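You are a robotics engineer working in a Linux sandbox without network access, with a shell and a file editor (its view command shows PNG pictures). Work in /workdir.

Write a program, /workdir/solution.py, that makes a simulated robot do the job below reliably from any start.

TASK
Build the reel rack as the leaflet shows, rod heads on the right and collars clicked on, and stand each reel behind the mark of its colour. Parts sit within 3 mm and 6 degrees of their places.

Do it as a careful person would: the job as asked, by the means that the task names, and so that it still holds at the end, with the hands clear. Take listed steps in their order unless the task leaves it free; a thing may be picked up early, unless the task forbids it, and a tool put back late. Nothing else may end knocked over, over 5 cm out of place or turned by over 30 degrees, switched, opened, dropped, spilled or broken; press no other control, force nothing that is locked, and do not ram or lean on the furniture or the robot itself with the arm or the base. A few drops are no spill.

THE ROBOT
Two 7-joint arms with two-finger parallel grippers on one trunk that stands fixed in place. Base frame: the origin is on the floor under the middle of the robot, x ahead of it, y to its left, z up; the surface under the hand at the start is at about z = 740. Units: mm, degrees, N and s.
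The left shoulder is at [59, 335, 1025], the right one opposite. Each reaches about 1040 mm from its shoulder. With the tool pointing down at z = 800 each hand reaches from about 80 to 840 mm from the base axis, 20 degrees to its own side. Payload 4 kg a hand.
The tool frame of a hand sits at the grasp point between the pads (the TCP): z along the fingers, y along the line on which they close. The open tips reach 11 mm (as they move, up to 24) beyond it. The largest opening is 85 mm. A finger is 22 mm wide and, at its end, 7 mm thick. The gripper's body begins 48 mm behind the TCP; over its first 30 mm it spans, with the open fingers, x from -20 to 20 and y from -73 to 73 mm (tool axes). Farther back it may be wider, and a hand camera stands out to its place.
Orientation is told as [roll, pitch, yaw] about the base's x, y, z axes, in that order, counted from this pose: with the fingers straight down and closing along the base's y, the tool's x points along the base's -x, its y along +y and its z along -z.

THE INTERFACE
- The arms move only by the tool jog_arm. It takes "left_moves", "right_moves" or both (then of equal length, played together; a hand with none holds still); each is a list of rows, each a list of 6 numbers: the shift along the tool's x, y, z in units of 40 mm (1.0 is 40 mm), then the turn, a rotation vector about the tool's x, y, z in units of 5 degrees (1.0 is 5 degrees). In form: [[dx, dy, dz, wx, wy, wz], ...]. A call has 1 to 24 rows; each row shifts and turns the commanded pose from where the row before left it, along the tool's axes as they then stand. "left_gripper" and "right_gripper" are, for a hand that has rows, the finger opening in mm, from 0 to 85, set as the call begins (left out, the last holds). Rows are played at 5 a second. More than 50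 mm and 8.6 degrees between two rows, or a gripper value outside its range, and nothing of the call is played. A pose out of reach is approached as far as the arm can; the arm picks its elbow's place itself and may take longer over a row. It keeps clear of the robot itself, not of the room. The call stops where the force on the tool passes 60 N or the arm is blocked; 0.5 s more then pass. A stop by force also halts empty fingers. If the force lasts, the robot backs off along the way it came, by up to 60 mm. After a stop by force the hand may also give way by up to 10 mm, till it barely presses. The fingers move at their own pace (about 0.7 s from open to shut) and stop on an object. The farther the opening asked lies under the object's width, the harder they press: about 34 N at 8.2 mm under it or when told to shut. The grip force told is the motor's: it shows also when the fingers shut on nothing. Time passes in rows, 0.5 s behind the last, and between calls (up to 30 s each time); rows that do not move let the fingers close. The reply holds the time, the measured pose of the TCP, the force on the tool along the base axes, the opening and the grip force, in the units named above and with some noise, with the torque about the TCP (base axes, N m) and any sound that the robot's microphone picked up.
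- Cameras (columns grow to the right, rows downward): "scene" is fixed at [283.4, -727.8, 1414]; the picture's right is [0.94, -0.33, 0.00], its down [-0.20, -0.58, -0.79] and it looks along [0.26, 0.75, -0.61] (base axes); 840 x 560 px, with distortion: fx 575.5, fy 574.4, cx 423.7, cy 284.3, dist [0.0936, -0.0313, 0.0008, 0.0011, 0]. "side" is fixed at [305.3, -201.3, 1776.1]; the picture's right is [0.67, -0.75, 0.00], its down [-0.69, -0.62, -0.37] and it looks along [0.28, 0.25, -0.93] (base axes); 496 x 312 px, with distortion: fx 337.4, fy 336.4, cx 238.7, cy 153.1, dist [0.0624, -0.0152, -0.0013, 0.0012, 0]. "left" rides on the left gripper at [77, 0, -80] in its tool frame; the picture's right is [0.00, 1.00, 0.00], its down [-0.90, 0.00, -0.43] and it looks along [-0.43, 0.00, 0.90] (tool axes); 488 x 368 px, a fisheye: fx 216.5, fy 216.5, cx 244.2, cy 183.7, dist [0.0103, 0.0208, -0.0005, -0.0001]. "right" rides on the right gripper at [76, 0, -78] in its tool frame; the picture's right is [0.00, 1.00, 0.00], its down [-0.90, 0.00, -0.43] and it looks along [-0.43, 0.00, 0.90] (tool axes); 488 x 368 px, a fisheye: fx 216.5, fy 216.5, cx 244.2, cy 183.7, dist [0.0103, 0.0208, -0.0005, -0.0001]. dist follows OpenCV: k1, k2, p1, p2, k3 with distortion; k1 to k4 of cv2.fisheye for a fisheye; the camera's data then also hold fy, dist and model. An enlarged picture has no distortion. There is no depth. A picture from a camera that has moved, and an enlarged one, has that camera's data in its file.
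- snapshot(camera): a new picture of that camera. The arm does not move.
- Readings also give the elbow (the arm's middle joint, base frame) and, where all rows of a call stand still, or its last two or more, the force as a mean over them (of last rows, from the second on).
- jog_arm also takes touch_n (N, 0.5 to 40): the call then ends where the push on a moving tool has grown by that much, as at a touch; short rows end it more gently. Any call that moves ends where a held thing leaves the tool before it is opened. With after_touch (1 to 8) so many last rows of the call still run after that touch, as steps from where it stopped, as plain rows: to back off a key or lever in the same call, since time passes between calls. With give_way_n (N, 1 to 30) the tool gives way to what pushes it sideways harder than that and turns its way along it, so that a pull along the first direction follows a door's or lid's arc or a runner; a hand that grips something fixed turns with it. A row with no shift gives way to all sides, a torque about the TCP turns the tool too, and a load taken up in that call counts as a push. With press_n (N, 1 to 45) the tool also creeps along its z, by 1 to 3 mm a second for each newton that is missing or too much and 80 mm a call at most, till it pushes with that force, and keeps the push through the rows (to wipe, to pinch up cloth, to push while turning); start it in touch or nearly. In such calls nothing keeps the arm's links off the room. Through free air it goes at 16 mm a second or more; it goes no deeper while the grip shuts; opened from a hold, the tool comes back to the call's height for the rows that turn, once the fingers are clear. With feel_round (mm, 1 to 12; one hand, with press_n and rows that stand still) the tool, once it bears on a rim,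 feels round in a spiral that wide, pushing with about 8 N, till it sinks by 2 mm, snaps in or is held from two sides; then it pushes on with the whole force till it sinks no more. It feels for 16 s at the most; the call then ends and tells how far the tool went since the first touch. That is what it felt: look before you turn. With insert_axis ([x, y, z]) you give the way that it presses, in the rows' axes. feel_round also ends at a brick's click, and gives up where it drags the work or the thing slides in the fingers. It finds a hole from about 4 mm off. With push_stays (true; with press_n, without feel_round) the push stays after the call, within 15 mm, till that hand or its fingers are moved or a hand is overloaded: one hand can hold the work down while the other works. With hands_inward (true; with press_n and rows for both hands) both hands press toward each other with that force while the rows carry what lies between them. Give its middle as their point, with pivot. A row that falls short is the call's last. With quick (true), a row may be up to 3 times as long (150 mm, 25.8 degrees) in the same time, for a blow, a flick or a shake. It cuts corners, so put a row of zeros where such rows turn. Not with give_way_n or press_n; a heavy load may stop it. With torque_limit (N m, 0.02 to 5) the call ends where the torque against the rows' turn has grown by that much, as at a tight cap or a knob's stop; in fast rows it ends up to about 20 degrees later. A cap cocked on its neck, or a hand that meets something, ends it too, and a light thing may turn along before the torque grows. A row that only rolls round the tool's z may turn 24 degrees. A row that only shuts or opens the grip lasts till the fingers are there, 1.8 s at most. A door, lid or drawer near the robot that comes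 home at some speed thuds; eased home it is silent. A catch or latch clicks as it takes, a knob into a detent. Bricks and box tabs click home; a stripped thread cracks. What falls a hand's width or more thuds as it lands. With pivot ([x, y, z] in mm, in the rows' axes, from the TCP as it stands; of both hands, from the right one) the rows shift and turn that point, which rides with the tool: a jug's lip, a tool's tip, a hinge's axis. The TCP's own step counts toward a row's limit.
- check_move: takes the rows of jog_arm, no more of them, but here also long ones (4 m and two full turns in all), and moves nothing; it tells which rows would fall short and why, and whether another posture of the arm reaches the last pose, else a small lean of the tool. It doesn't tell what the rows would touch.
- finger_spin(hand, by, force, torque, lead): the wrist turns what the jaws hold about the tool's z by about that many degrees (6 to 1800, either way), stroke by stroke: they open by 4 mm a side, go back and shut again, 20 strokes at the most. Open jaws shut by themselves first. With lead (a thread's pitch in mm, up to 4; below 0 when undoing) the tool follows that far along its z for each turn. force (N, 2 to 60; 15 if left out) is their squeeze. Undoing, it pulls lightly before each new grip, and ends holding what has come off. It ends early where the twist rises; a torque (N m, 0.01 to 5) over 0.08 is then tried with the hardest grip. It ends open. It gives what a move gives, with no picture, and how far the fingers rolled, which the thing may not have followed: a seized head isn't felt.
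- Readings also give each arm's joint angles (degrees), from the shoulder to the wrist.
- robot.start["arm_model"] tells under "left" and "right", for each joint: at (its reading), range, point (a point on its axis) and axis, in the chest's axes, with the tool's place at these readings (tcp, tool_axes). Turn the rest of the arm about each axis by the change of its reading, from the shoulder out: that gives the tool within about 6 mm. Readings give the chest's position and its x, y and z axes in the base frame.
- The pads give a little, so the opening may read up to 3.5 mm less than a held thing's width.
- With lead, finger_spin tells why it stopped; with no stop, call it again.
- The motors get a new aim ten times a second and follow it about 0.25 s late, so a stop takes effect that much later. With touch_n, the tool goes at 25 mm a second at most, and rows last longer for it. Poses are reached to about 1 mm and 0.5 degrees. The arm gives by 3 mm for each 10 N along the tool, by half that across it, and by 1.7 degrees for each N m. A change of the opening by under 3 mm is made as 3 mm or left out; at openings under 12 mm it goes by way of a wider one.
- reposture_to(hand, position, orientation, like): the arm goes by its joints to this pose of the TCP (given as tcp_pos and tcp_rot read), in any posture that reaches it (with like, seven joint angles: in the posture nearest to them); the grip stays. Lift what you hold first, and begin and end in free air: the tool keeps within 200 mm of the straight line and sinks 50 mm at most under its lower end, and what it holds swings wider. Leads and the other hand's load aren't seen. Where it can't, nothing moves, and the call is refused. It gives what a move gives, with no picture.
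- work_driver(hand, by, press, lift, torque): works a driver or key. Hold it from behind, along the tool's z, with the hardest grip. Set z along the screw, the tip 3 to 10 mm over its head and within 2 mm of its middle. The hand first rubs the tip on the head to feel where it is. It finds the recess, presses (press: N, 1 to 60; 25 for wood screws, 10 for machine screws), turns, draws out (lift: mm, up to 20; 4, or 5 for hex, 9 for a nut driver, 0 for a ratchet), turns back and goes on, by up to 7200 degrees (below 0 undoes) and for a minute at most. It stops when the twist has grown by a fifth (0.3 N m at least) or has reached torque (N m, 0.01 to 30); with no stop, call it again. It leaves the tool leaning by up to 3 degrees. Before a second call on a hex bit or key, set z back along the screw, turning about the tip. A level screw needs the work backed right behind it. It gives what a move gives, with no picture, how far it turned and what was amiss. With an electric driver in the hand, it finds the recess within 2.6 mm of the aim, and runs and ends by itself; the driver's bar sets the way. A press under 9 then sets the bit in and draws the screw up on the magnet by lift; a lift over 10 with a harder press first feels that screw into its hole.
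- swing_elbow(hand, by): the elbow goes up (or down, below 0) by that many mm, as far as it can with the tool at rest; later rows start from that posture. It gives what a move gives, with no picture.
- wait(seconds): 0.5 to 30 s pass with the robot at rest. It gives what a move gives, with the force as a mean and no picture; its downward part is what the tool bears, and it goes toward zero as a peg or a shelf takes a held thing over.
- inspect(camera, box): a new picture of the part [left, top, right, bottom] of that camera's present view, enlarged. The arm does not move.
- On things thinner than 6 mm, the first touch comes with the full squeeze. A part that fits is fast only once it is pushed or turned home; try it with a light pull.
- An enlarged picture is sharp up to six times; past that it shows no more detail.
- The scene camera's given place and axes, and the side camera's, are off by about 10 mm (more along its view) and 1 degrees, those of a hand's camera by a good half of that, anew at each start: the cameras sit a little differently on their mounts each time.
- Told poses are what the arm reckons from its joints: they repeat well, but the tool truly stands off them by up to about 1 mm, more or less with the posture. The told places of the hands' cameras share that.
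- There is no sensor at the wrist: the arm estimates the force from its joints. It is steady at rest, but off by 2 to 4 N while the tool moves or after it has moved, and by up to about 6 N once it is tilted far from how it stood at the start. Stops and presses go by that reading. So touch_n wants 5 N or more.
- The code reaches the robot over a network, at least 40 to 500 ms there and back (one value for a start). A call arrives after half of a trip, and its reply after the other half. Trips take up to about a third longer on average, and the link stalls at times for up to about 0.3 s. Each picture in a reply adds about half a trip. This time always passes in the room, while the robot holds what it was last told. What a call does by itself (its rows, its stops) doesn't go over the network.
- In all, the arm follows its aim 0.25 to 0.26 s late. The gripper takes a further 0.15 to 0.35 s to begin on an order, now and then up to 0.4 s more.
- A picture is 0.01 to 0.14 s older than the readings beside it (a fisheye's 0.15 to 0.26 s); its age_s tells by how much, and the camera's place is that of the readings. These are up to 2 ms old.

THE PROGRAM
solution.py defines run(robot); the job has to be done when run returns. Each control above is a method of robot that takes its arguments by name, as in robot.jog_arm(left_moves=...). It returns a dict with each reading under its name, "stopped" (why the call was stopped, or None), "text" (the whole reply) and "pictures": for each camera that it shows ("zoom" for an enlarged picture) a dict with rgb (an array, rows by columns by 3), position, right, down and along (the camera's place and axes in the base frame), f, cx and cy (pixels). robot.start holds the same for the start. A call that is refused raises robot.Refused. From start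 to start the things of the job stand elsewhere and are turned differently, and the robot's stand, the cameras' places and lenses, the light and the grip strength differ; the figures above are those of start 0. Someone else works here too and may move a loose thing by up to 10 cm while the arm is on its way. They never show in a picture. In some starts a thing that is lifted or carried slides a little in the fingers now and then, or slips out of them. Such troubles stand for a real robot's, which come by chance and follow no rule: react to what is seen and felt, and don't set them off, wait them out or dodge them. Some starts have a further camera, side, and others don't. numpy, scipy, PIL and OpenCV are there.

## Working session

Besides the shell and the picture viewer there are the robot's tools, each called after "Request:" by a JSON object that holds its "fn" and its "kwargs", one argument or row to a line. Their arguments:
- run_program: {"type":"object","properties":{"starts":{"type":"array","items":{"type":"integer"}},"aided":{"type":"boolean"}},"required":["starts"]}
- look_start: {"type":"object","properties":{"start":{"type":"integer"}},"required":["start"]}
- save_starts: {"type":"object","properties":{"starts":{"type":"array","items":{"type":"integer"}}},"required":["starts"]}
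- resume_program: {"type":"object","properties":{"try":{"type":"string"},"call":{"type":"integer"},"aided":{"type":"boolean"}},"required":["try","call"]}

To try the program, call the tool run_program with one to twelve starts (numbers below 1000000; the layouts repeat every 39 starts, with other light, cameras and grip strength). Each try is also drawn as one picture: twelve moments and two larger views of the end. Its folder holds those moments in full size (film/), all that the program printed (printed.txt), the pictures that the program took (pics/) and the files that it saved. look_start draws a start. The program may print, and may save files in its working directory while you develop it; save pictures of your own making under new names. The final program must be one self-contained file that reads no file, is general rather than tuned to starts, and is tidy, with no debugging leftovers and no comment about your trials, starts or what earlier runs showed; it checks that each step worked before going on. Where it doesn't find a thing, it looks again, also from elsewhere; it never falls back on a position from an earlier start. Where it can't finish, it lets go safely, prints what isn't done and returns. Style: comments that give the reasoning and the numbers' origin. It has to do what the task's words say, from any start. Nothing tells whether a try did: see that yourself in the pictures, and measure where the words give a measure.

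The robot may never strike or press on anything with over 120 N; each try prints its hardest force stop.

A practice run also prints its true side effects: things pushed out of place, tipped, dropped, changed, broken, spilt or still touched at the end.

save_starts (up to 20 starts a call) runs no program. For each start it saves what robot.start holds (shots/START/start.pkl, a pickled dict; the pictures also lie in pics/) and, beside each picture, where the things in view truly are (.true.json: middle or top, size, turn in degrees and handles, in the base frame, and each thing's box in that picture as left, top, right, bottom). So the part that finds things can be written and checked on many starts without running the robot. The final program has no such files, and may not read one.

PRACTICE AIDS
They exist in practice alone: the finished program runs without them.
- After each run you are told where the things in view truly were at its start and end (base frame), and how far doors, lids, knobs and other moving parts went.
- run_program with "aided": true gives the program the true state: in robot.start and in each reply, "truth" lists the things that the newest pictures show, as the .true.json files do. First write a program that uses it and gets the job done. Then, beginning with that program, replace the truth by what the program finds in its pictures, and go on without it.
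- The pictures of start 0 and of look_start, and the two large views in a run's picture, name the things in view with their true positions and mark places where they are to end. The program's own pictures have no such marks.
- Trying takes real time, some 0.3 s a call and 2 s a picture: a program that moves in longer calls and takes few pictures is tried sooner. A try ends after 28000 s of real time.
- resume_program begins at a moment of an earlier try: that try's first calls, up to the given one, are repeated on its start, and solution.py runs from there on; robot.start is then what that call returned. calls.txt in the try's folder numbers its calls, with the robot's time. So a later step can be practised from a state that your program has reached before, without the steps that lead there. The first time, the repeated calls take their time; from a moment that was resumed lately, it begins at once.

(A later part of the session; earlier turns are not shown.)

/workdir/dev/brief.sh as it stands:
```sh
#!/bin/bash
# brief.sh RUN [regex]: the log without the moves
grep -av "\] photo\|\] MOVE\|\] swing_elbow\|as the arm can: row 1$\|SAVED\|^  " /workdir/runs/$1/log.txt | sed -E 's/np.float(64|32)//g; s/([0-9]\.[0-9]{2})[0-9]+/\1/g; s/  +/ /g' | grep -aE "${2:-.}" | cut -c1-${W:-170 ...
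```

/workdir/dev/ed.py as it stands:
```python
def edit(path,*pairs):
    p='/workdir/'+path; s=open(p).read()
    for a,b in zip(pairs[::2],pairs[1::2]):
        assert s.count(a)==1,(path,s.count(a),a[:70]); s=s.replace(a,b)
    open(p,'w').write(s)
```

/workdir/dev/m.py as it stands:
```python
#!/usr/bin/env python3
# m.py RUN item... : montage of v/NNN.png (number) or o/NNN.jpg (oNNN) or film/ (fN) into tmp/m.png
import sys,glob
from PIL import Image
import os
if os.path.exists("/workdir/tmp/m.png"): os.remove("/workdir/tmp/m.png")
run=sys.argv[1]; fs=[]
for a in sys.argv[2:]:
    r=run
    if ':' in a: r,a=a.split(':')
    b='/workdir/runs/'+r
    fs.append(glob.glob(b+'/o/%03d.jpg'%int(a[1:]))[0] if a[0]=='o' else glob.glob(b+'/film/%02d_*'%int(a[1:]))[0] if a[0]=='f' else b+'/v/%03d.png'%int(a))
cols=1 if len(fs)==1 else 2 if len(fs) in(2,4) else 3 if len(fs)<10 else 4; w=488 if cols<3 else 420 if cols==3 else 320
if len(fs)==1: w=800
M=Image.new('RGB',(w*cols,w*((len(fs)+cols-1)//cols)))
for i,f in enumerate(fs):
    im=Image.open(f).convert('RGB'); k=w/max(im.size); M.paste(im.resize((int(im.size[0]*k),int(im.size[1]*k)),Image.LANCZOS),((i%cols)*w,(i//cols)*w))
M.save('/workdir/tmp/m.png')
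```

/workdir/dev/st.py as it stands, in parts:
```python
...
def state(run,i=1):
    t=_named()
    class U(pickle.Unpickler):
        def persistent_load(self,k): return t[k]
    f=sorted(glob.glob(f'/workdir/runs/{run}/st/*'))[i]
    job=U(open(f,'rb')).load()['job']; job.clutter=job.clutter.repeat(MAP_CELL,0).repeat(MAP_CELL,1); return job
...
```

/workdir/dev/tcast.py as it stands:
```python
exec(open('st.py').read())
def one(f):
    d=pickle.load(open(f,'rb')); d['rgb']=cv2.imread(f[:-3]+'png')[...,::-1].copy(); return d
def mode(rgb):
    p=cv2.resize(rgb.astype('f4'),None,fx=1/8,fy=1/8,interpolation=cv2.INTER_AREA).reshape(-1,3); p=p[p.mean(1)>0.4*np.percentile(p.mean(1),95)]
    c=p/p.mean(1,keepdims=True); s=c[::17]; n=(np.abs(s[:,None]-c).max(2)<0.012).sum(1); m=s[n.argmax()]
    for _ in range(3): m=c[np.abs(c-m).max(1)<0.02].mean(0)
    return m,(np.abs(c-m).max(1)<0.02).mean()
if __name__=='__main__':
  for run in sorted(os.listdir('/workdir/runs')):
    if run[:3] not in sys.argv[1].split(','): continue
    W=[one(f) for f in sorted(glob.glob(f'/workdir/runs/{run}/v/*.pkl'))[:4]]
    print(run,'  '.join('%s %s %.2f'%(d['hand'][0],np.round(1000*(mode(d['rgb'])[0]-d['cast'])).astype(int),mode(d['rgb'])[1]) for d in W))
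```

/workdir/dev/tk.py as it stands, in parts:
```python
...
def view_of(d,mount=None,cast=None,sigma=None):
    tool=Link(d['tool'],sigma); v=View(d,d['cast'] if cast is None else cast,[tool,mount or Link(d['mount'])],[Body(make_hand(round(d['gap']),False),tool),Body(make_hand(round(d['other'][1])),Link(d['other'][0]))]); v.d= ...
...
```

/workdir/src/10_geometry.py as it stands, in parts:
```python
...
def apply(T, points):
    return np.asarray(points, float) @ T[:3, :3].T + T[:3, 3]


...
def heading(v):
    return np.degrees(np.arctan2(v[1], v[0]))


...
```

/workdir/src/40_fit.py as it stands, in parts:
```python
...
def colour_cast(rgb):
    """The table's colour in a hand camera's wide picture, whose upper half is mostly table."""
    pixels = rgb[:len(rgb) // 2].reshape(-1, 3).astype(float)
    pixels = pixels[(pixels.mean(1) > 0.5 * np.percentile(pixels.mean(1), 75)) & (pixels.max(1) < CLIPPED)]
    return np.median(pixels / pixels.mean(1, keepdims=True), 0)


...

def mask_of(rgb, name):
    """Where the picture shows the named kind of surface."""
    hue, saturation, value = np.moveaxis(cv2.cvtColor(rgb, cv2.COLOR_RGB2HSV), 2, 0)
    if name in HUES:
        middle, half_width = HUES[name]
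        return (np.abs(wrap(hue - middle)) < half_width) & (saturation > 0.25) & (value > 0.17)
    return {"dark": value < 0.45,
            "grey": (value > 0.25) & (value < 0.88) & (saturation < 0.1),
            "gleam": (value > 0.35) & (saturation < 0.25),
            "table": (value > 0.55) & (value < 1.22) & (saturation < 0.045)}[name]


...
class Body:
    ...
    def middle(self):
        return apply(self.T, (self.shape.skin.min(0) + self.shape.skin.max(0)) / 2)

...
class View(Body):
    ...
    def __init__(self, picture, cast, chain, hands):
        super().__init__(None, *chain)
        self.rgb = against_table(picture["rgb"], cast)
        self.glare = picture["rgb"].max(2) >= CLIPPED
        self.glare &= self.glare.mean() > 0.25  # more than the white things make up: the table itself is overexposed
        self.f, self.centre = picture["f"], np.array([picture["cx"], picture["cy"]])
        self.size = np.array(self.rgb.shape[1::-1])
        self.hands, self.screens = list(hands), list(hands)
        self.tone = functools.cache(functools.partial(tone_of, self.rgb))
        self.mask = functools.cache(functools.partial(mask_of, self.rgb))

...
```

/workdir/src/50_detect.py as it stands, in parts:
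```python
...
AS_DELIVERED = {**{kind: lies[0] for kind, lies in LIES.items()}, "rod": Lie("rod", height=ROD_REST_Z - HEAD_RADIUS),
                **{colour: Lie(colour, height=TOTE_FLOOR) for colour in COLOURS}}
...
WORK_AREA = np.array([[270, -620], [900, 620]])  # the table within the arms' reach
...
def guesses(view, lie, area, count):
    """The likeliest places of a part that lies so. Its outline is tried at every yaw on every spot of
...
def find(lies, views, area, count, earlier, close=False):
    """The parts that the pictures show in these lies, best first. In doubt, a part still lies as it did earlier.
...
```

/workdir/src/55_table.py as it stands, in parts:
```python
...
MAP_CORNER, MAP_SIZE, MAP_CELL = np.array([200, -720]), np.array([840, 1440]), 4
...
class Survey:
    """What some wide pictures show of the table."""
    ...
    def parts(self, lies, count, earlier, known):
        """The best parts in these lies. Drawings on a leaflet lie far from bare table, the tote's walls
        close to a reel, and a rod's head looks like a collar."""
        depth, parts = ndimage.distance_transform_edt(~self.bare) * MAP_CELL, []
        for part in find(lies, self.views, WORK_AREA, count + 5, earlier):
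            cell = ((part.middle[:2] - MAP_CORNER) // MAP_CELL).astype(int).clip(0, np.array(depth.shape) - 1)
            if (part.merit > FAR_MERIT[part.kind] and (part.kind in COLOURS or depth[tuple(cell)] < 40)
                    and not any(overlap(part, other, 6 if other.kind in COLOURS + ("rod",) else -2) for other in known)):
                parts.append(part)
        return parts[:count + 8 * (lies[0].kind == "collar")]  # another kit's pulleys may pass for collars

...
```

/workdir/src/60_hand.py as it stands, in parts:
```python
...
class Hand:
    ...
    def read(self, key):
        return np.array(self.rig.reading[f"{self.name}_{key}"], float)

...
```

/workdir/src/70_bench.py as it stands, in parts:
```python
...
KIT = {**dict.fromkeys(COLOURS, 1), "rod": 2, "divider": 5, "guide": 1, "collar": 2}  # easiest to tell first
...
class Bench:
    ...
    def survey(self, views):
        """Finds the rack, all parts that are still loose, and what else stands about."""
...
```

Request:
{"fn": "run_program", "kwargs": {
  "starts": [50,395,56,57,58,59,60,61]
}}

```text
start 50: the program ran to its end; ended at 1074 s after 555 calls; force stops 0; side effects: none; picture: runs/026_start50/film.png
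truly, at the start (base frame, mm): reel rack base middle [487.0, 3.0, 763.0], turned 23.0 degrees; black divider middle [403.0, 382.0, 771.0], turned -77.0 degrees; black divider middle [406.0, 210.0, 771.0], turned -125.0 degrees; black divider middle [445.0, 308.0, 771.0], turned -62.0 degrees; black divider middle [523.0, 148.0, 771.0], turned -71.0 degrees; black divider middle [528.0, 207.0, 771.0], turned -73.0 degrees; steel rod middle [561.0, -280.0, 758.0], turned -18.0 degrees; steel rod middle [609.0, -294.0, 758.0], turned -18.0 degrees; grey tape guide middle [653.0, 92.0, 750.0], turned -72.0 degrees; blue reel middle [681.0, 378.0, 793.0], turned 32.0 degrees; yellow reel middle [677.0, 328.0, 793.0], turned 32.0 degrees; red reel middle [674.0, 277.0, 793.0], turned 32.0 degrees; green reel middle [670.0, 227.0, 793.0], turned 32.0 degrees; orange collar middle [741.0, 139.0, 749.0], turned 82.0 degrees; orange collar middle [712.0, -25.0, 749.0], turned 46.0 degrees; blue servo middle [507.0, 487.0, 757.0], turned -93.0 degrees
truly, at the end (base frame, mm): reel rack base middle [404.0, -100.0, 763.0], turned -90.0 degrees; black divider middle [421.0, -174.0, 781.0], turned -90.0 degrees; black divider middle [420.0, -63.0, 781.0], turned -90.0 degrees; black divider middle [420.0, -137.0, 781.0], turned -90.0 degrees; black divider middle [420.0, -26.0, 781.0], turned -90.0 degrees; black divider middle [420.0, -100.0, 781.0], turned -90.0 degrees; steel rod middle [455.0, -103.0, 773.0], turned 0.0 degrees; steel rod middle [386.0, -103.0, 773.0], turned 0.0 degrees; grey tape guide middle [354.0, -100.0, 768.0], turned 90.0 degrees; blue reel middle [420.0, -119.0, 816.0], turned -1.0 degrees; yellow reel middle [420.0, -155.0, 816.0], turned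 -154.0 degrees; red reel middle [420.0, -82.0, 816.0], turned 179.0 degrees; green reel middle [420.0, -45.0, 816.0], turned -175.0 degrees; orange collar middle [455.0, 2.0, 773.0], turned 0.0 degrees; orange collar middle [386.0, 2.0, 773.0], turned -180.0 degrees; blue servo middle [507.0, 487.0, 757.0], turned -93.0 degrees
placing the base: stopped in row 20 (left hand): the held thing left the tool; the commanded pose is now the measured one
back collar: the collar is not where it seemed to be
back collar: the collar has moved
undone [] checked True
cpu 117

start 395: the program ran to its end; ended at 924 s after 457 calls; force stops 0; side effects: none; picture: runs/026_start395/film.png
truly, at the start (base frame, mm): reel rack base middle [475.0, -104.0, 763.0], turned -108.0 degrees; black divider middle [517.0, 282.0, 771.0], turned -80.0 degrees; black divider middle [576.0, 237.0, 771.0], turned -86.0 degrees; black divider middle [453.0, 64.0, 771.0], turned -62.0 degrees; black divider middle [476.0, 163.0, 771.0], turned -115.0 degrees; black divider middle [594.0, 41.0, 771.0], turned -80.0 degrees; steel rod middle [697.0, -305.0, 758.0], turned -4.0 degrees; steel rod middle [747.0, -307.0, 758.0], turned -4.0 degrees; grey tape guide middle [626.0, -127.0, 750.0], turned 85.0 degrees; blue reel middle [744.0, 286.0, 793.0], turned 25.0 degrees; yellow reel middle [734.0, 237.0, 793.0], turned 25.0 degrees; red reel middle [725.0, 187.0, 793.0], turned 25.0 degrees; green reel middle [715.0, 137.0, 793.0], turned 25.0 degrees; orange collar middle [781.0, 18.0, 749.0], turned 79.0 degrees; orange collar middle [728.0, 50.0, 749.0], turned 41.0 degrees; blue servo middle [561.0, 555.0, 757.0], turned -86.0 degrees
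truly, at the end (base frame, mm): reel rack base middle [405.0, -99.0, 763.0], turned -90.0 degrees; black divider middle [422.0, -173.0, 781.0], turned -90.0 degrees; black divider middle [422.0, -136.0, 781.0], turned -90.0 degrees; black divider middle [421.0, -26.0, 781.0], turned -90.0 degrees; black divider middle [422.0, -99.0, 781.0], turned -90.0 degrees; black divider middle [421.0, -63.0, 781.0], turned -90.0 degrees; steel rod middle [456.0, -101.0, 773.0], turned 0.0 degrees; steel rod middle [387.0, -102.0, 773.0], turned 0.0 degrees; grey tape guide middle [355.0, -99.0, 768.0], turned -90.0 degrees; blue reel middle [421.0, -118.0, 816.0], turned -172.0 degrees; yellow reel middle [422.0, -154.0, 816.0], turned -119.0 degrees; red reel middle [421.0, -81.0, 816.0], turned -179.0 degrees; green reel middle [421.0, -44.0, 816.0], turned 6.0 degrees; orange collar middle [387.0, 3.0, 773.0], turned -180.0 degrees; orange collar middle [455.0, 4.0, 773.0], turned 1.0 degrees; blue servo middle [560.0, 443.0, 757.0], turned -81.0 degrees
undone [] checked True
cpu 47

start 56: the program ran to its end; ended at 837 s after 455 calls; force stops 0; side effects: none; picture: runs/026_start56/film.png
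truly, at the start (base frame, mm): reel rack base middle [473.0, -51.0, 763.0], turned -15.0 degrees; black divider middle [401.0, 274.0, 771.0], turned -102.0 degrees; black divider middle [497.0, 321.0, 771.0], turned -87.0 degrees; black divider middle [523.0, 251.0, 771.0], turned -113.0 degrees; black divider middle [415.0, 100.0, 771.0], turned -74.0 degrees; black divider middle [576.0, 90.0, 771.0], turned -65.0 degrees; steel rod middle [619.0, -322.0, 758.0], turned 20.0 degrees; steel rod middle [665.0, -303.0, 758.0], turned 20.0 degrees; grey tape guide middle [647.0, -94.0, 750.0], turned -103.0 degrees; blue reel middle [668.0, 353.0, 793.0], turned 38.0 degrees; yellow reel middle [670.0, 302.0, 793.0], turned 38.0 degrees; red reel middle [672.0, 251.0, 793.0], turned 38.0 degrees; green reel middle [674.0, 201.0, 793.0], turned 38.0 degrees; orange collar middle [702.0, 36.0, 749.0], turned 48.0 degrees; orange collar middle [694.0, 122.0, 749.0], turned 117.0 degrees; blue servo middle [507.0, 437.0, 757.0], turned -93.0 degrees
truly, at the end (base frame, mm): reel rack base middle [405.0, -100.0, 763.0], turned -90.0 degrees; black divider middle [422.0, -136.0, 781.0], turned -90.0 degrees; black divider middle [422.0, -173.0, 781.0], turned -90.0 degrees; black divider middle [422.0, -99.0, 781.0], turned -90.0 degrees; black divider middle [421.0, -26.0, 781.0], turned -90.0 degrees; black divider middle [421.0, -63.0, 781.0], turned -90.0 degrees; steel rod middle [387.0, -102.0, 773.0], turned 0.0 degrees; steel rod middle [455.0, -102.0, 773.0], turned -180.0 degrees; grey tape guide middle [355.0, -100.0, 768.0], turned 90.0 degrees; blue reel middle [421.0, -118.0, 816.0], turned -44.0 degrees; yellow reel middle [422.0, -154.0, 816.0],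 turned 0.0 degrees; red reel middle [421.0, -81.0, 816.0], turned -179.0 degrees; green reel middle [421.0, -45.0, 816.0], turned -180.0 degrees; orange collar middle [455.0, 3.0, 773.0], turned 1.0 degrees; orange collar middle [387.0, 3.0, 773.0], turned 2.0 degrees; blue servo middle [507.0, 437.0, 757.0], turned -93.0 degrees
undone [] checked True
cpu 50

start 57: the program ran to its end; ended at 1237 s after 563 calls; force stops 0; side effects: none; picture: runs/026_start57/film.png
truly, at the start (base frame, mm): reel rack base middle [486.0, -137.0, 763.0], turned -45.0 degrees; black divider middle [562.0, 322.0, 771.0], turned -79.0 degrees; black divider middle [447.0, 165.0, 771.0], turned -99.0 degrees; black divider middle [569.0, 214.0, 771.0], turned -93.0 degrees; black divider middle [478.0, 42.0, 771.0], turned -101.0 degrees; black divider middle [544.0, 111.0, 771.0], turned -109.0 degrees; steel rod middle [704.0, -292.0, 758.0], turned 7.0 degrees; steel rod middle [753.0, -283.0, 758.0], turned 7.0 degrees; grey tape guide middle [657.0, -1.0, 750.0], turned 99.0 degrees; blue reel middle [729.0, 291.0, 793.0], turned 46.0 degrees; yellow reel middle [738.0, 241.0, 793.0], turned 46.0 degrees; red reel middle [746.0, 191.0, 793.0], turned 46.0 degrees; green reel middle [755.0, 141.0, 793.0], turned 46.0 degrees; orange collar middle [698.0, -122.0, 749.0], turned 75.0 degrees; orange collar middle [709.0, -44.0, 749.0], turned 72.0 degrees; blue servo middle [557.0, 387.0, 757.0], turned -93.0 degrees
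truly, at the end (base frame, mm): reel rack base middle [404.0, -100.0, 763.0], turned -90.0 degrees; black divider middle [421.0, -174.0, 781.0], turned -90.0 degrees; black divider middle [421.0, -101.0, 781.0], turned -90.0 degrees; black divider middle [421.0, -137.0, 781.0], turned -90.0 degrees; black divider middle [420.0, -27.0, 781.0], turned -90.0 degrees; black divider middle [420.0, -63.0, 781.0], turned -90.0 degrees; steel rod middle [455.0, -103.0, 773.0], turned 0.0 degrees; steel rod middle [386.0, -103.0, 773.0], turned 180.0 degrees; grey tape guide middle [354.0, -100.0, 768.0], turned -90.0 degrees; blue reel middle [421.0, -118.0, 816.0], turned -26.0 degrees; yellow reel middle [421.0, -155.0, 816.0], turned -153.0 degrees; red reel middle [421.0, -82.0, 816.0], turned 180.0 degrees; green reel middle [421.0, -45.0, 816.0], turned 179.0 degrees; orange collar middle [455.0, 2.0, 773.0], turned 180.0 degrees; orange collar middle [387.0, 2.0, 773.0], turned 180.0 degrees; blue servo middle [560.0, 443.0, 757.0], turned -81.0 degrees
divider 5: no divider is in sight
divider 5: stopped in row 14 (left hand): the held thing left the tool; the commanded pose is now the measured one
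front rod: stopped in row 1 (right hand): the held thing left the tool; the commanded pose is now the measured one
front collar: stopped in row 8 (left hand): the held thing left the tool; the commanded pose is now the measured one
undone [] checked True
cpu 176

start 58: the program ran to its end; ended at 833 s after 438 calls; force stops 0; side effects: none; picture: runs/026_start58/film.png
truly, at the start (base frame, mm): reel rack base middle [556.0, -58.0, 763.0], turned 179.0 degrees; black divider middle [604.0, 229.0, 771.0], turned -89.0 degrees; black divider middle [543.0, 184.0, 771.0], turned -102.0 degrees; black divider middle [569.0, 132.0, 771.0], turned -93.0 degrees; black divider middle [534.0, 90.0, 771.0], turned -83.0 degrees; black divider middle [595.0, 49.0, 771.0], turned -92.0 degrees; steel rod middle [727.0, -336.0, 758.0], turned -1.0 degrees; steel rod middle [777.0, -336.0, 758.0], turned -1.0 degrees; grey tape guide middle [557.0, -211.0, 750.0], turned 26.0 degrees; blue reel middle [750.0, 237.0, 793.0], turned 36.0 degrees; yellow reel middle [750.0, 186.0, 793.0], turned 36.0 degrees; red reel middle [749.0, 136.0, 793.0], turned 36.0 degrees; green reel middle [749.0, 85.0, 793.0], turned 36.0 degrees; orange collar middle [748.0, -165.0, 749.0], turned 76.0 degrees; orange collar middle [748.0, -127.0, 749.0], turned 61.0 degrees; blue servo middle [557.0, 337.0, 757.0], turned -93.0 degrees
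truly, at the end (base frame, mm): reel rack base middle [394.0, -100.0, 763.0], turned -89.0 degrees; black divider middle [410.0, -173.0, 781.0], turned -90.0 degrees; black divider middle [410.0, -137.0, 781.0], turned -89.0 degrees; black divider middle [410.0, -100.0, 781.0], turned -89.0 degrees; black divider middle [410.0, -63.0, 781.0], turned -89.0 degrees; black divider middle [409.0, -26.0, 781.0], turned -90.0 degrees; steel rod middle [444.0, -102.0, 773.0], turned 1.0 degrees; steel rod middle [376.0, -103.0, 773.0], turned 1.0 degrees; grey tape guide middle [344.0, -100.0, 768.0], turned -89.0 degrees; blue reel middle [410.0, -118.0, 816.0], turned -179.0 degrees; yellow reel middle [411.0, -155.0, 816.0], turned 178.0 degrees; red reel middle [410.0, -81.0, 816.0], turned -179.0 degrees; green reel middle [410.0, -46.0, 816.0], turned -179.0 degrees; orange collar middle [375.0, 2.0, 773.0], turned 1.0 degrees; orange collar middle [443.0, 3.0, 773.0], turned 1.0 degrees; blue servo middle [554.0, 449.0, 757.0], turned -97.0 degrees
undone [] checked True
cpu 48

start 59: the program ran to its end; ended at 1237 s after 569 calls; force stops 0; side effects: none; picture: runs/026_start59/film.png
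truly, at the start (base frame, mm): reel rack base middle [483.0, -31.0, 763.0], turned 92.0 degrees; black divider middle [504.0, 368.0, 771.0], turned -63.0 degrees; black divider middle [547.0, 305.0, 771.0], turned -87.0 degrees; black divider middle [438.0, 242.0, 771.0], turned -86.0 degrees; black divider middle [428.0, 103.0, 771.0], turned -78.0 degrees; black divider middle [472.0, 152.0, 771.0], turned -103.0 degrees; steel rod middle [549.0, -260.0, 758.0], turned -33.0 degrees; steel rod middle [592.0, -286.0, 758.0], turned -33.0 degrees; grey tape guide middle [673.0, 11.0, 750.0], turned -103.0 degrees; blue reel middle [679.0, 299.0, 793.0], turned 53.0 degrees; yellow reel middle [693.0, 251.0, 793.0], turned 53.0 degrees; red reel middle [708.0, 202.0, 793.0], turned 53.0 degrees; green reel middle [722.0, 154.0, 793.0], turned 53.0 degrees; orange collar middle [743.0, -42.0, 749.0], turned 90.0 degrees; orange collar middle [612.0, -64.0, 749.0], turned 91.0 degrees; rod rest middle [570.0, -274.0, 750.0], turned -121.0 degrees
truly, at the end (base frame, mm): reel rack base middle [395.0, -100.0, 763.0], turned -90.0 degrees; black divider middle [412.0, -174.0, 781.0], turned -90.0 degrees; black divider middle [412.0, -137.0, 781.0], turned -90.0 degrees; black divider middle [411.0, -100.0, 781.0], turned -90.0 degrees; black divider middle [411.0, -26.0, 781.0], turned -90.0 degrees; black divider middle [411.0, -63.0, 781.0], turned -90.0 degrees; steel rod middle [446.0, -102.0, 773.0], turned 0.0 degrees; steel rod middle [377.0, -103.0, 773.0], turned 0.0 degrees; grey tape guide middle [346.0, -100.0, 768.0], turned 90.0 degrees; blue reel middle [412.0, -118.0, 816.0], turned -2.0 degrees; yellow reel middle [412.0, -155.0, 816.0], turned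 179.0 degrees; red reel middle [411.0, -81.0, 816.0], turned -87.0 degrees; green reel middle [411.0, -44.0, 816.0], turned 4.0 degrees; orange collar middle [377.0, 2.0, 773.0], turned 0.0 degrees; orange collar middle [446.0, 3.0, 773.0], turned -180.0 degrees; blue servo middle [507.0, 437.0, 757.0], turned -93.0 degrees
placing the base: the base has moved
divider 3: stopped in row 4 (left hand): the held thing left the tool; the commanded pose is now the measured one
divider 5: stopped in row 11 (left hand): the held thing left the tool; the commanded pose is now the measured one
front collar: stopped in row 16 (left hand): the held thing left the tool; the commanded pose is now the measured one
yellow reel: stopped in row 10 (left hand): the held thing left the tool; the commanded pose is now the measured one
undone [] checked True
cpu 166

start 60: the program ran to its end; ended at 866 s after 451 calls; force stops 0; side effects: none; picture: runs/026_start60/film.png
truly, at the start (base frame, mm): reel rack base middle [478.0, -44.0, 763.0], turned 44.0 degrees; black divider middle [407.0, 341.0, 771.0], turned -72.0 degrees; black divider middle [535.0, 335.0, 771.0], turned -119.0 degrees; black divider middle [403.0, 168.0, 771.0], turned -108.0 degrees; black divider middle [502.0, 240.0, 771.0], turned -75.0 degrees; black divider middle [523.0, 111.0, 771.0], turned -80.0 degrees; steel rod middle [664.0, -296.0, 758.0], turned 23.0 degrees; steel rod middle [709.0, -275.0, 758.0], turned 23.0 degrees; grey tape guide middle [772.0, 107.0, 750.0], turned -92.0 degrees; blue reel middle [672.0, 337.0, 793.0], turned 34.0 degrees; yellow reel middle [670.0, 287.0, 793.0], turned 34.0 degrees; red reel middle [668.0, 236.0, 793.0], turned 34.0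 degrees; green reel middle [666.0, 186.0, 793.0], turned 34.0 degrees; orange collar middle [629.0, -23.0, 749.0], turned 97.0 degrees; orange collar middle [687.0, 53.0, 749.0], turned 48.0 degrees; blue servo middle [507.0, 437.0, 757.0], turned -93.0 degrees
truly, at the end (base frame, mm): reel rack base middle [404.0, -100.0, 763.0], turned -90.0 degrees; black divider middle [421.0, -174.0, 781.0], turned -90.0 degrees; black divider middle [421.0, -138.0, 781.0], turned -90.0 degrees; black divider middle [421.0, -64.0, 781.0], turned -90.0 degrees; black divider middle [421.0, -101.0, 781.0], turned -90.0 degrees; black divider middle [421.0, -27.0, 781.0], turned -90.0 degrees; steel rod middle [387.0, -104.0, 773.0], turned 0.0 degrees; steel rod middle [455.0, -104.0, 773.0], turned 0.0 degrees; grey tape guide middle [354.0, -100.0, 768.0], turned 89.0 degrees; blue reel middle [421.0, -119.0, 816.0], turned -51.0 degrees; yellow reel middle [420.0, -155.0, 816.0], turned -17.0 degrees; red reel middle [421.0, -83.0, 816.0], turned -170.0 degrees; green reel middle [421.0, -45.0, 816.0], turned -2.0 degrees; orange collar middle [456.0, 1.0, 773.0], turned 179.0 degrees; orange collar middle [388.0, 1.0, 773.0], turned 179.0 degrees; blue servo middle [507.0, 437.0, 757.0], turned -93.0 degrees
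undone [] checked True
cpu 47

start 61: the program ran to its end; ended at 892 s after 475 calls; force stops 0; side effects: none; picture: runs/026_start61/film.png
truly, at the start (base frame, mm): reel rack base middle [532.0, 10.0, 763.0], turned 166.0 degrees; black divider middle [571.0, 370.0, 771.0], turned -72.0 degrees; black divider middle [529.0, 291.0, 771.0], turned -76.0 degrees; black divider middle [484.0, 241.0, 771.0], turned -98.0 degrees; black divider middle [511.0, 200.0, 771.0], turned -95.0 degrees; black divider middle [571.0, 139.0, 771.0], turned -102.0 degrees; steel rod middle [580.0, -282.0, 758.0], turned 24.0 degrees; steel rod middle [625.0, -260.0, 758.0], turned 24.0 degrees; grey tape guide middle [740.0, -228.0, 750.0], turned 83.0 degrees; blue reel middle [701.0, 337.0, 793.0], turned 35.0 degrees; yellow reel middle [700.0, 286.0, 793.0], turned 35.0 degrees; red reel middle [698.0, 235.0, 793.0], turned 35.0 degrees; green reel middle [697.0, 185.0, 793.0], turned 35.0 degrees; orange collar middle [675.0, 98.0, 749.0], turned 104.0 degrees; orange collar middle [737.0, 80.0, 749.0], turned 45.0 degrees; blue servo middle [507.0, 437.0, 757.0], turned -93.0 degrees
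truly, at the end (base frame, mm): reel rack base middle [405.0, -100.0, 763.0], turned -90.0 degrees; black divider middle [422.0, -173.0, 781.0], turned -90.0 degrees; black divider middle [422.0, -137.0, 781.0], turned -90.0 degrees; black divider middle [422.0, -100.0, 781.0], turned -90.0 degrees; black divider middle [422.0, -64.0, 781.0], turned -90.0 degrees; black divider middle [422.0, -27.0, 781.0], turned -90.0 degrees; steel rod middle [387.0, -103.0, 773.0], turned 180.0 degrees; steel rod middle [456.0, -102.0, 773.0], turned 0.0 degrees; grey tape guide middle [355.0, -100.0, 768.0], turned -90.0 degrees; blue reel middle [422.0, -118.0, 816.0], turned 9.0 degrees; yellow reel middle [421.0, -155.0, 816.0], turned 152.0 degrees; red reel middle [422.0, -81.0, 816.0], turned -1.0 degrees; green reel middle [422.0, -44.0, 816.0], turned -179.0 degrees; orange collar middle [456.0, 3.0, 773.0], turned 179.0 degrees; orange collar middle [387.0, 3.0, 773.0], turned 2.0 degrees; blue servo middle [507.0, 437.0, 757.0], turned -93.0 degrees
undone [] checked True
cpu 48
```

```bash
cd /workdir; W=260 dev/brief.sh 026_start50 | grep -A16 "===== back collar" | grep -v sits | head -24; echo; W=900 dev/brief.sh 026_start57 | grep -E "survey" | head -2 | sed 's/.*\(..divider.*\)..guide.*/\1/' | cut -c1-400;  W=200 dev/brief.sh 026_start57 | grep -E "SETBACK|study|find_again div"
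```

```text
[264 510s] ===== back collar cpu 51 rss 335
[267 519s] SETBACK back collar the collar is not where it seemed to be
[276 535s] survey [('green', 0, 669.0, 228.0, 793.0, 0.95), ('red', 0, 671.0, 279.0, 793.0, 0.71), ('blue', 0, 678.0, 381.0, 793.0, 0.86), ('yellow', 0, 675.0, 331.0, 793.0, 0.89), ('guide', 0, 652.0, 92.0, 750.0, 0.91), ('collar', 0, 741.0, 141.0, 749.0, 0.99
[282 557s] align [0.93 0.97] [-2.04 0.71 0.05 -0.03 0.02 0.06]
[288 574s] study collar [712.1 -23.8 748.61] [(0, array([713., -25., 749.]), 1.0), (1, array([705., -30., 764.]), 0.49)] true None
[288 574s] ===== back collar cpu 66 rss 335
[290 580s] seam [0.01 0.13]
[290 580s] find_again collar merit 1.00 [740.04 138.73 748.66] yaw -81.1 true None
[292 582s] seam [0.01 0.09]
[292 582s] find_again collar merit 1.00 [740.24 139.25 748.66] yaw -80.8 true None
[292 582s] grasp left [0. 0. 0.] width 20.0
[295 586s] second look collar 0.00
[295 586s] SETBACK back collar the collar has moved
[311 610s] survey [('green', 0, 668.0, 228.0, 793.0, 0.94), ('red', 0, 671.0, 279.0, 793.0, 0.8), ('blue', 0, 678.0, 381.0, 793.0, 0.83), ('yellow', 0, 675.0, 331.0, 793.0, 0.87), ('guide', 0, 652.0, 92.0, 750.0, 0.88), ('collar', 0, 575.0, 489.0, 749.0, 0.95)
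[316 651s] align [0.92 0.88] [-1.87 1.26 0.14 -0.02 -0.02 0.16]
[324 673s] study collar [686.62 173.98 748.63] [(0, array([687., 173., 749.]), 0.72)] true None
[324 673s] ===== back collar cpu 102 rss 335
[326 679s] seam [0.01 0.1 ]
[326 679s] find_again collar merit 1.00 [685.99 172.16 748.66] yaw -66.0 true None
[328 682s] seam [0. 0.09]
[328 682s] find_again collar merit 1.00 [686.02 171.67 748.66] yaw -65.2 true None
[328 682s] grasp left [11.96 -6.04 0. ] width 20.0
[331 686s] second look collar 1.00
[333 690s] carry collar via [540. 100.01] length 196 fall [30. 36. 34. 18. 18.]

('divider', 0, 544.0, 110.0, 771.0, 0.99), 
('divider', 0, 562.0, 322.0, 771.0, 0.98), 
[38 95s] find_again divider merit 1.00 [477.4 41.16 771. ] yaw 79.7 true None
[63 136s] find_again divider merit 1.00 [543.46 110.02 771. ] yaw 71.6 true None
[90 183s] find_again divider merit 1.00 [446.75 164.35 771. ] yaw 80.8 true None
[117 231s] find_again divider merit 1.00 [568.76 212.54 771. ] yaw 87.2 true None
[142 275s] SETBACK divider 5 no divider is in sight
[160 335s] find_again divider merit 1.00 [562.18 321.33 771. ] yaw 101.2 true None
[166 347s] SETBACK divider 5 stopped in row 14 (left hand): the held thing left the tool; the commanded pose is now the measured one
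[195 438s] study divider [557.81 199.9 770.68] [(0, array([559., 199., 771.]), 1.0), (1, array([553., 244., 851.]), 0.4), (1, array([526., 178., 805.]), 0.34)] true None
[197 458s] find_again divider merit 1.00 [558.01 199.25 771. ] yaw 98.7 true None
[261 596s] SETBACK front rod stopped in row 1 (right hand): the held thing left the tool; the commanded pose is now the measured one
[282 659s] study rod [ 472.43 -336.3 746.53] [(0, array([ 472., -333., 747.]), 0.85)] true None
[377 872s] SETBACK front collar stopped in row 8 (left hand): the held thing left the tool; the commanded pose is now the measured one
[398 931s] study collar [461.46 80.02 748.68] [(0, array([463., 81., 749.]), 1.0), (1, array([455., 73., 771.]), 0.49)] true None
```

```bash
cd /workdir; grep -E "\] survey" runs/026_start57/log.txt | head -2 | grep -o "('divider'[^)]*)" | tr '\n' ' '; echo; ls runs/026_start57/v | head -8 | tr '\n' ' '; grep -E "^\[26[5-7] " runs/026_start50/log.txt | cut -c1-160; python3 dev/m.py 026_start57 $(ls runs/026_start57/v | grep png | head -3 | sed -n '1p;3p' | sed 's/.png//; s/^0*//') 026_start50:267 026_start50:290
```

```text
('divider', 0, 570.0, 213.0, 771.0, 1.0) ('divider', 0, 477.0, 42.0, 771.0, 0.99) ('divider', 0, 446.0, 165.0, 771.0, 0.99) ('divider', 0, 544.0, 110.0, 771.0, 0.99) ('divider', 0, 562.0, 322.0, 771.0, 0.98) 
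002.pkl 002.png 003.pkl 003.png 005.pkl 005.png 006.pkl 006.png [265 514s] MOVE make_room/park moves=14 l [398.4, 430.2, 1020.6] [0.0, 0.0, -44.0] F[-1.2, 0.3, 1.2] g22.1/0 q[13, 8, 34, 104, -5, 70, -113] 
[266 519s] MOVE pick/travel moves=22 gripper=85.0 r [705.1, -33.6, 869.2] [0.0, 6.0, -115.6] F[-1.8, 1.0, -0.7] g85.1/0 q[17, 64, -22, 34, 16, 79, 35] 
[267 519s] photo right pick/look/_photo2 f=1487
[267 519s] SETBACK back collar the collar is not where it seemed to be
```

View /workdir/tmp/m.png

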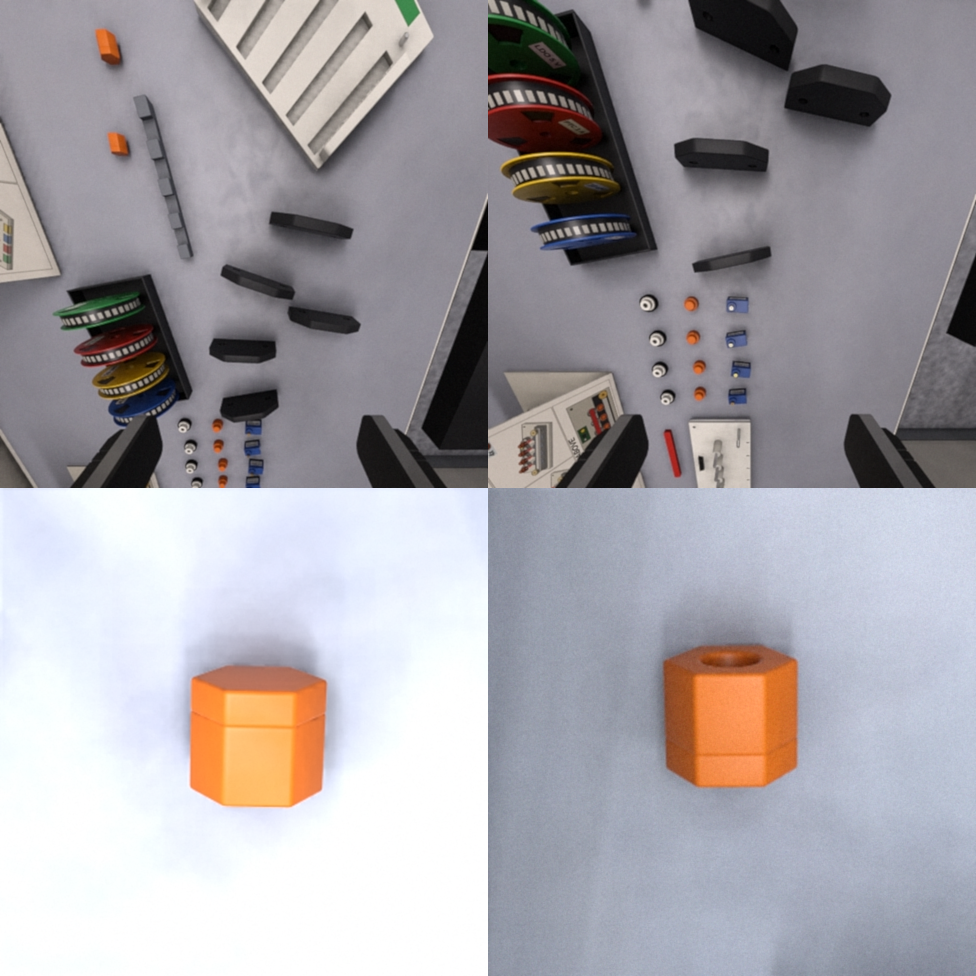

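```bash
cd /workdir/dev; cat > t57.py <<'E'
exec(open('tcast.py').read().split("if __name__")[0])
run='026_start57'
S=[one(f) for f in sorted(glob.glob(f'/workdir/runs/{run}/v/*.pkl'))[:4]]
job=state(run,1)
V=[view_of(d,getattr(job.rig,d['hand']).mount) for d in S[:4]]
for v in V: v.screens=v.hands+[job.rack]
T=Survey(V)
for p in find([AS_DELIVERED['divider']],V,WORK_AREA,10,[]):
    depth=ndimage.distance_transform_edt(~T.bare)*MAP_CELL; cell=((p.middle[:2]-MAP_CORNER)//MAP_CELL).astype(int).clip(0,np.array(depth.shape)-1)
    print(p.middle,'%.0f'%heading(p.T[:3,0]),'%.2f'%p.merit,depth[tuple(cell)])
for v in V: print([(apply(G,(0,0,0))[:2].round().tolist(),round(heading(G[:3,0]))) for G in guesses(v,AS_DELIVERED['divider'],WORK_AREA,10)])
print([(p.kind,p.middle.round().tolist(),round(p.merit,2)) for p in job.loose])
E
python3 t57.py
```

```text
[569.72 213.03 770.79] 87 1.00 8.0
[476.62  41.81 770.9 ] 80 0.99 16.0
[446.37 164.52 770.85] 81 0.99 12.649110640673518
[543.7  110.3  770.87] 72 0.99 8.0
[753.85 118.02 770.99] 100 0.54 8.0
[683.7  260.72 771.  ] 10 0.51 8.0
[736.38 312.81 771.04] 97 0.32 12.0
[([450.0, 163.0], 79), ([753.0, 121.0], 98), ([567.0, 211.0], 87), ([483.0, 40.0], 79), ([540.0, 112.0], 72), ([741.0, 118.0], 98), ([471.0, 43.0], 79), ([495.0, 40.0], 83), ([768.0, 121.0], 102), ([702.0, 157.0], 11)]
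[]
[([723.0, 310.0], 98), ([450.0, 166.0], 83), ([711.0, 310.0], 98), ([573.0, 211.0], 83), ([738.0, 313.0], 98), ([546.0, 109.0], 68), ([702.0, 163.0], 8), ([732.0, 259.0], 94), ([696.0, 307.0], 98), ([687.0, 259.0], 11)]
[([540.0, 112.0], 72), ([480.0, 40.0], 79), ([468.0, 43.0], 83), ([753.0, 118.0], 98), ([492.0, 37.0], 76), ([528.0, 115.0], 76), ([516.0, 121.0], 68), ([555.0, 106.0], 72), ([456.0, 46.0], 83), ([735.0, 115.0], 102)]
[('green', [755.0, 142.0, 793.0], np.float64(0.88)), ('red', [747.0, 192.0, 793.0], np.float64(0.92)), ('blue', [729.0, 291.0, 793.0], np.float64(0.83)), ('yellow', [738.0, 241.0, 793.0], np.float64(0.93)), ('rod', [703.0, -289.0, 758.0], np.float64(0.92)), ('rod', [752.0, -281.0, 758.0], np.float64(0.91)), ('divider', [570.0, 213.0, 771.0], np.float64(1.0)), ('divider', [477.0, 42.0, 771.0], np.float64(0.99)), ('divider', [446.0, 165.0, 771.0], np.float64(0.99)), ('divider', [544.0, 110.0, 771.0], np.float64(0.99)), ('guide', [656.0, -1.0, 750.0], np.float64(0.94)), ('collar', [697.0, -123.0, 749.0], np.float64(1.0)), ('collar', [631.0, 443.0, 749.0], np.float64(0.97)), ('collar', [626.0, 499.0, 749.0], np.float64(0.96)), ('collar', [629.0, 553.0, 749.0], np.float64(0.92)), ('collar', [708.0, -44.0, 749.0], np.float64(0.89)), ('collar', [628.0, 388.0, 749.0], np.float64(0.88))]
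```

```bash
cd /workdir/dev; cat >> t57.py <<'E'
import time
for v in V:
    t=time.process_time(); G=guesses(v,AS_DELIVERED['divider'],WORK_AREA,60); print(len(G),[i for i,g in enumerate(G) if np.hypot(*(g[:2,3]-(562,322)))<10],time.process_time()-t)
for n in (10,16,30):
    t=time.process_time(); f=find([AS_DELIVERED['divider']],V,WORK_AREA,n,[]); print(n,time.process_time()-t,[(p.middle[:2].round().tolist(),round(float(p.merit),2)) for p in f])
E
python3 t57.py | tail -7
```

```text
60 [10, 11] 0.38855431100000004
0 [] 0.09091942500000005
60 [] 0.3010422970000004
60 [] 0.22700995700000082
10 2.0295684339999998 [([570.0, 213.0], 1.0), ([477.0, 42.0], 0.99), ([446.0, 165.0], 0.99), ([544.0, 110.0], 0.99), ([754.0, 118.0], 0.54), ([684.0, 261.0], 0.51), ([736.0, 313.0], 0.32)]
16 2.7421883849999995 [([570.0, 213.0], 1.0), ([477.0, 42.0], 0.99), ([446.0, 165.0], 0.99), ([544.0, 110.0], 0.99), ([563.0, 322.0], 0.98), ([754.0, 118.0], 0.54), ([684.0, 261.0], 0.51), ([755.0, 315.0], 0.41), ([744.0, 169.0], 0.31)]
30 4.311646012000001 [([570.0, 213.0], 1.0), ([477.0, 42.0], 0.99), ([446.0, 165.0], 0.99), ([544.0, 110.0], 0.99), ([563.0, 322.0], 0.98), ([754.0, 118.0], 0.54), ([684.0, 261.0], 0.51), ([710.0, 196.0], 0.5), ([746.0, 260.0], 0.42), ([755.0, 315.0], 0.41)]
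```

```bash
cd /workdir/dev; cat > p1.py <<'E'
from ed import edit
edit('src/40_fit.py',
'''def mask_of(rgb, name):
    """Where the picture shows the named kind of surface."""
''','''def mask_of(rgb, glare, name):
    """Where the picture shows the named kind of surface. In glare, a hue is less certain."""
''',
'''< half_width) & (saturation''','''< half_width * (1 + glare)) & (saturation''',
'''"dark": value < 0.45''','''"dark": value < 0.55''',
'''functools.partial(mask_of, self.rgb))''','''functools.partial(mask_of, self.rgb, self.glare))''')
edit('src/55_table.py','''WORK_AREA, count + 5, earlier)''','''WORK_AREA, 2 * count + 8, earlier)''')
E
python3 p1.py; cat > tsurv.py <<'E'
# re-runs the first survey of earlier tries and compares with the parts that were picked up in them
exec(open('tcast.py').read().split("if __name__")[0])
import time
def LOG(*a): pass
for run in sys.argv[1:]:
    run=run.split('/')[-1]
    try: job=state(run,1)
    except Exception as e: continue
    fs=sorted(glob.glob(f'/workdir/runs/{run}/v/*.pkl'))[:4]; S=[one(f) for f in fs]
    if not all('wide' in d['tag'] for d in S) or job.fitted or job.rack is None: continue
    for h in job.rig.hands: h.cast=colour_cast(h.lens['rgb'])
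    V=[view_of(d,getattr(job.rig,d['hand']).mount,getattr(job.rig,d['hand']).cast) for d in S]
    old=job.loose; job.loose=[]; job.tote=[]; t=time.process_time(); job.survey(V)
    def lone(A,B): return [(p.kind,*p.middle[:2].round().astype(int).tolist(),round(float(p.merit),2)) for p in A if not any(q.kind==p.kind and np.linalg.norm(q.middle-p.middle)<6 for q in B) and not(p.kind=='collar' and p.middle[1]>320)]
    n={k:sum(p.kind==k and not(k=='collar' and p.middle[1]>320) for p in job.loose) for k in KIT}
    print(run,'%.0fs'%(time.process_time()-t),'OK' if n==KIT else n,'lost',lone(old,job.loose),'new',lone(job.loose,old),'min %.2f'%min(p.merit for p in job.loose if p.middle[1]<320 or p.kind!='collar'),flush=True)
E
(python3 tsurv.py ../runs/026* ../runs/019* > /tmp/a.txt 2>&1 &  python3 tsurv.py ../runs/022* ../runs/023* > /tmp/b.txt 2>&1; wait); cat /tmp/a.txt /tmp/b.txt | cut -c1-200
```

```text
026_start395 17s OK lost [] new [] min 0.77
026_start50 17s OK lost [] new [] min 0.72
026_start56 20s OK lost [] new [] min 0.77
026_start57 18s OK lost [] new [('divider', 563, 322, 0.98)] min 0.83
026_start58 19s OK lost [] new [] min 0.84
026_start59 18s OK lost [] new [] min 0.80
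026_start60 17s OK lost [] new [] min 0.78
026_start61 18s OK lost [] new [] min 0.74
019_start18 18s OK lost [] new [] min 0.79
019_start23 17s OK lost [] new [] min 0.75
019_start40 19s OK lost [] new [] min 0.76
019_start42 18s OK lost [] new [] min 0.83
019_start48 17s OK lost [] new [] min 0.75
019_start52 18s OK lost [] new [] min 0.85
022_start39 19s OK lost [] new [] min 0.73
022_start41 18s {'green': 1, 'red': 1, 'blue': 1, 'yellow': 1, 'rod': 2, 'divider': 4, 'guide': 1, 'collar': 2} lost [] new [('divider', 512, 284, 0.7)] min 0.70
022_start43 17s OK lost [] new [] min 0.85
022_start44 18s OK lost [] new [] min 0.78
022_start45 20s OK lost [] new [] min 0.87
022_start46 16s OK lost [] new [] min 0.82
022_start48 18s OK lost [] new [] min 0.77
023_start47 18s OK lost [] new [] min 0.86
023_start49 17s OK lost [] new [] min 0.81
023_start50 17s OK lost [] new [] min 0.71
023_start51 18s OK lost [] new [] min 0.79
023_start53 17s OK lost [] new [] min 0.81
023_start54 16s OK lost [] new [] min 0.81
023_start55 18s OK lost [] new [] min 0.78
```

```bash
cd /workdir/dev; sed -i "s/run='026_start57'/run='022_start41'/; /^import time/,\$d; s/WORK_AREA,10/WORK_AREA,18/g" t57.py; python3 t57.py | head -16 | cut -c1-420; cd ..; grep -E "find_again div" runs/022_start41/log.txt | cut -c1-100;  python3 dev/m.py 022_start41 $(ls runs/022_start41/v | grep png | head -4 | sed -n '1p;3p' | sed 's/.png//; s/^0*//')
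```

```text
[424.84 119.88 770.87] 100 1.00 8.0
[494.62 323.31 770.89] 98 0.86 16.492422502470642
[532.75 214.16 770.87] 89 0.85 16.0
[511.91 283.88 770.95] 93 0.70 37.94733192202055
[523.47 244.74 770.9 ] 89 0.64 40.0
[ 890.11 -125.57  771.  ] 81 0.58 74.72616676907762
[664.34 303.29 771.04] 105 0.51 16.0
[621.82 225.16 770.97] 12 0.51 8.0
[693.66 107.08 770.98] 102 0.48 8.0
[691.49 183.98 770.99] 99 0.46 64.1248781675256
[681.85 160.11 771.03] 105 0.43 52.61178575186362
[ 843.33 -140.31  771.01] 39 0.37 48.0
[([426.0, 118.0], 98), ([693.0, 109.0], 102), ([618.0, 241.0], 15), ([531.0, 214.0], 87), ([495.0, 319.0], 94), ([438.0, 121.0], 98), ([681.0, 160.0], 106), ([507.0, 292.0], 87), ([621.0, 226.0], 15), ([681.0, 109.0], 102), ([471.0, 262.0], 19), ([705.0, 112.0], 102), ([522.0, 256.0], 87), ([669.0, 106.0], 102), ([531.0, 226.0], 76), ([558.0, 253.0], 19), ([630.0, 241.0], 26), ([414.0, 118.0], 102)]
[]
[([495.0, 325.0], 98), ([654.0, 301.0], 102), ([693.0, 184.0], 98), ([426.0, 121.0], 102), ([534.0, 214.0], 91), ([507.0, 325.0], 98), ([705.0, 127.0], 94), ([525.0, 244.0], 87), ([639.0, 160.0], 11), ([666.0, 304.0], 102), ([513.0, 283.0], 94), ([642.0, 148.0], 11), ([642.0, 298.0], 102), ([603.0, 292.0], 98), ([675.0, 184.0], 87), ([618.0, 250.0], 11), ([630.0, 205.0], 11), ([663.0, 247.0], 94)]
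[([426.0, 118.0], 98), ([693.0, 106.0], 98), ([414.0, 118.0], 102), ([681.0, 103.0], 102), ([438.0, 121.0], 102), ([693.0, 118.0], 102), ([705.0, 109.0], 102), ([855.0, -125.0], 178), ([669.0, 103.0], 98), ([402.0, 115.0], 98), ([852.0, -161.0], 174), ([867.0, -161.0], 178), ([888.0, -122.0], 83), ([705.0, 121.0], 98), ([840.0, -140.0], 42), ([450.0, 124.0], 102), ([717.0, 112.0], 102), ([855.0, -110.0], 0)]
[76 194s] find_again divider merit 1.00 [425.99 118.99 771.  ] yaw 100.0 true None
[109 241s] find_again divider merit 0.96 [533.83 212.54 771.  ] yaw 89.4 true None
[142 289s] find_again divider merit 1.00 [524.64 242.62 771.  ] yaw 88.9 true None
[176 338s] find_again divider merit 0.98 [495.91 321.27 771.  ] yaw 97.8 true None
[218 436s] find_again divider merit 1.00 [513.02 281.85 771.  ] yaw 93.5 true None
```

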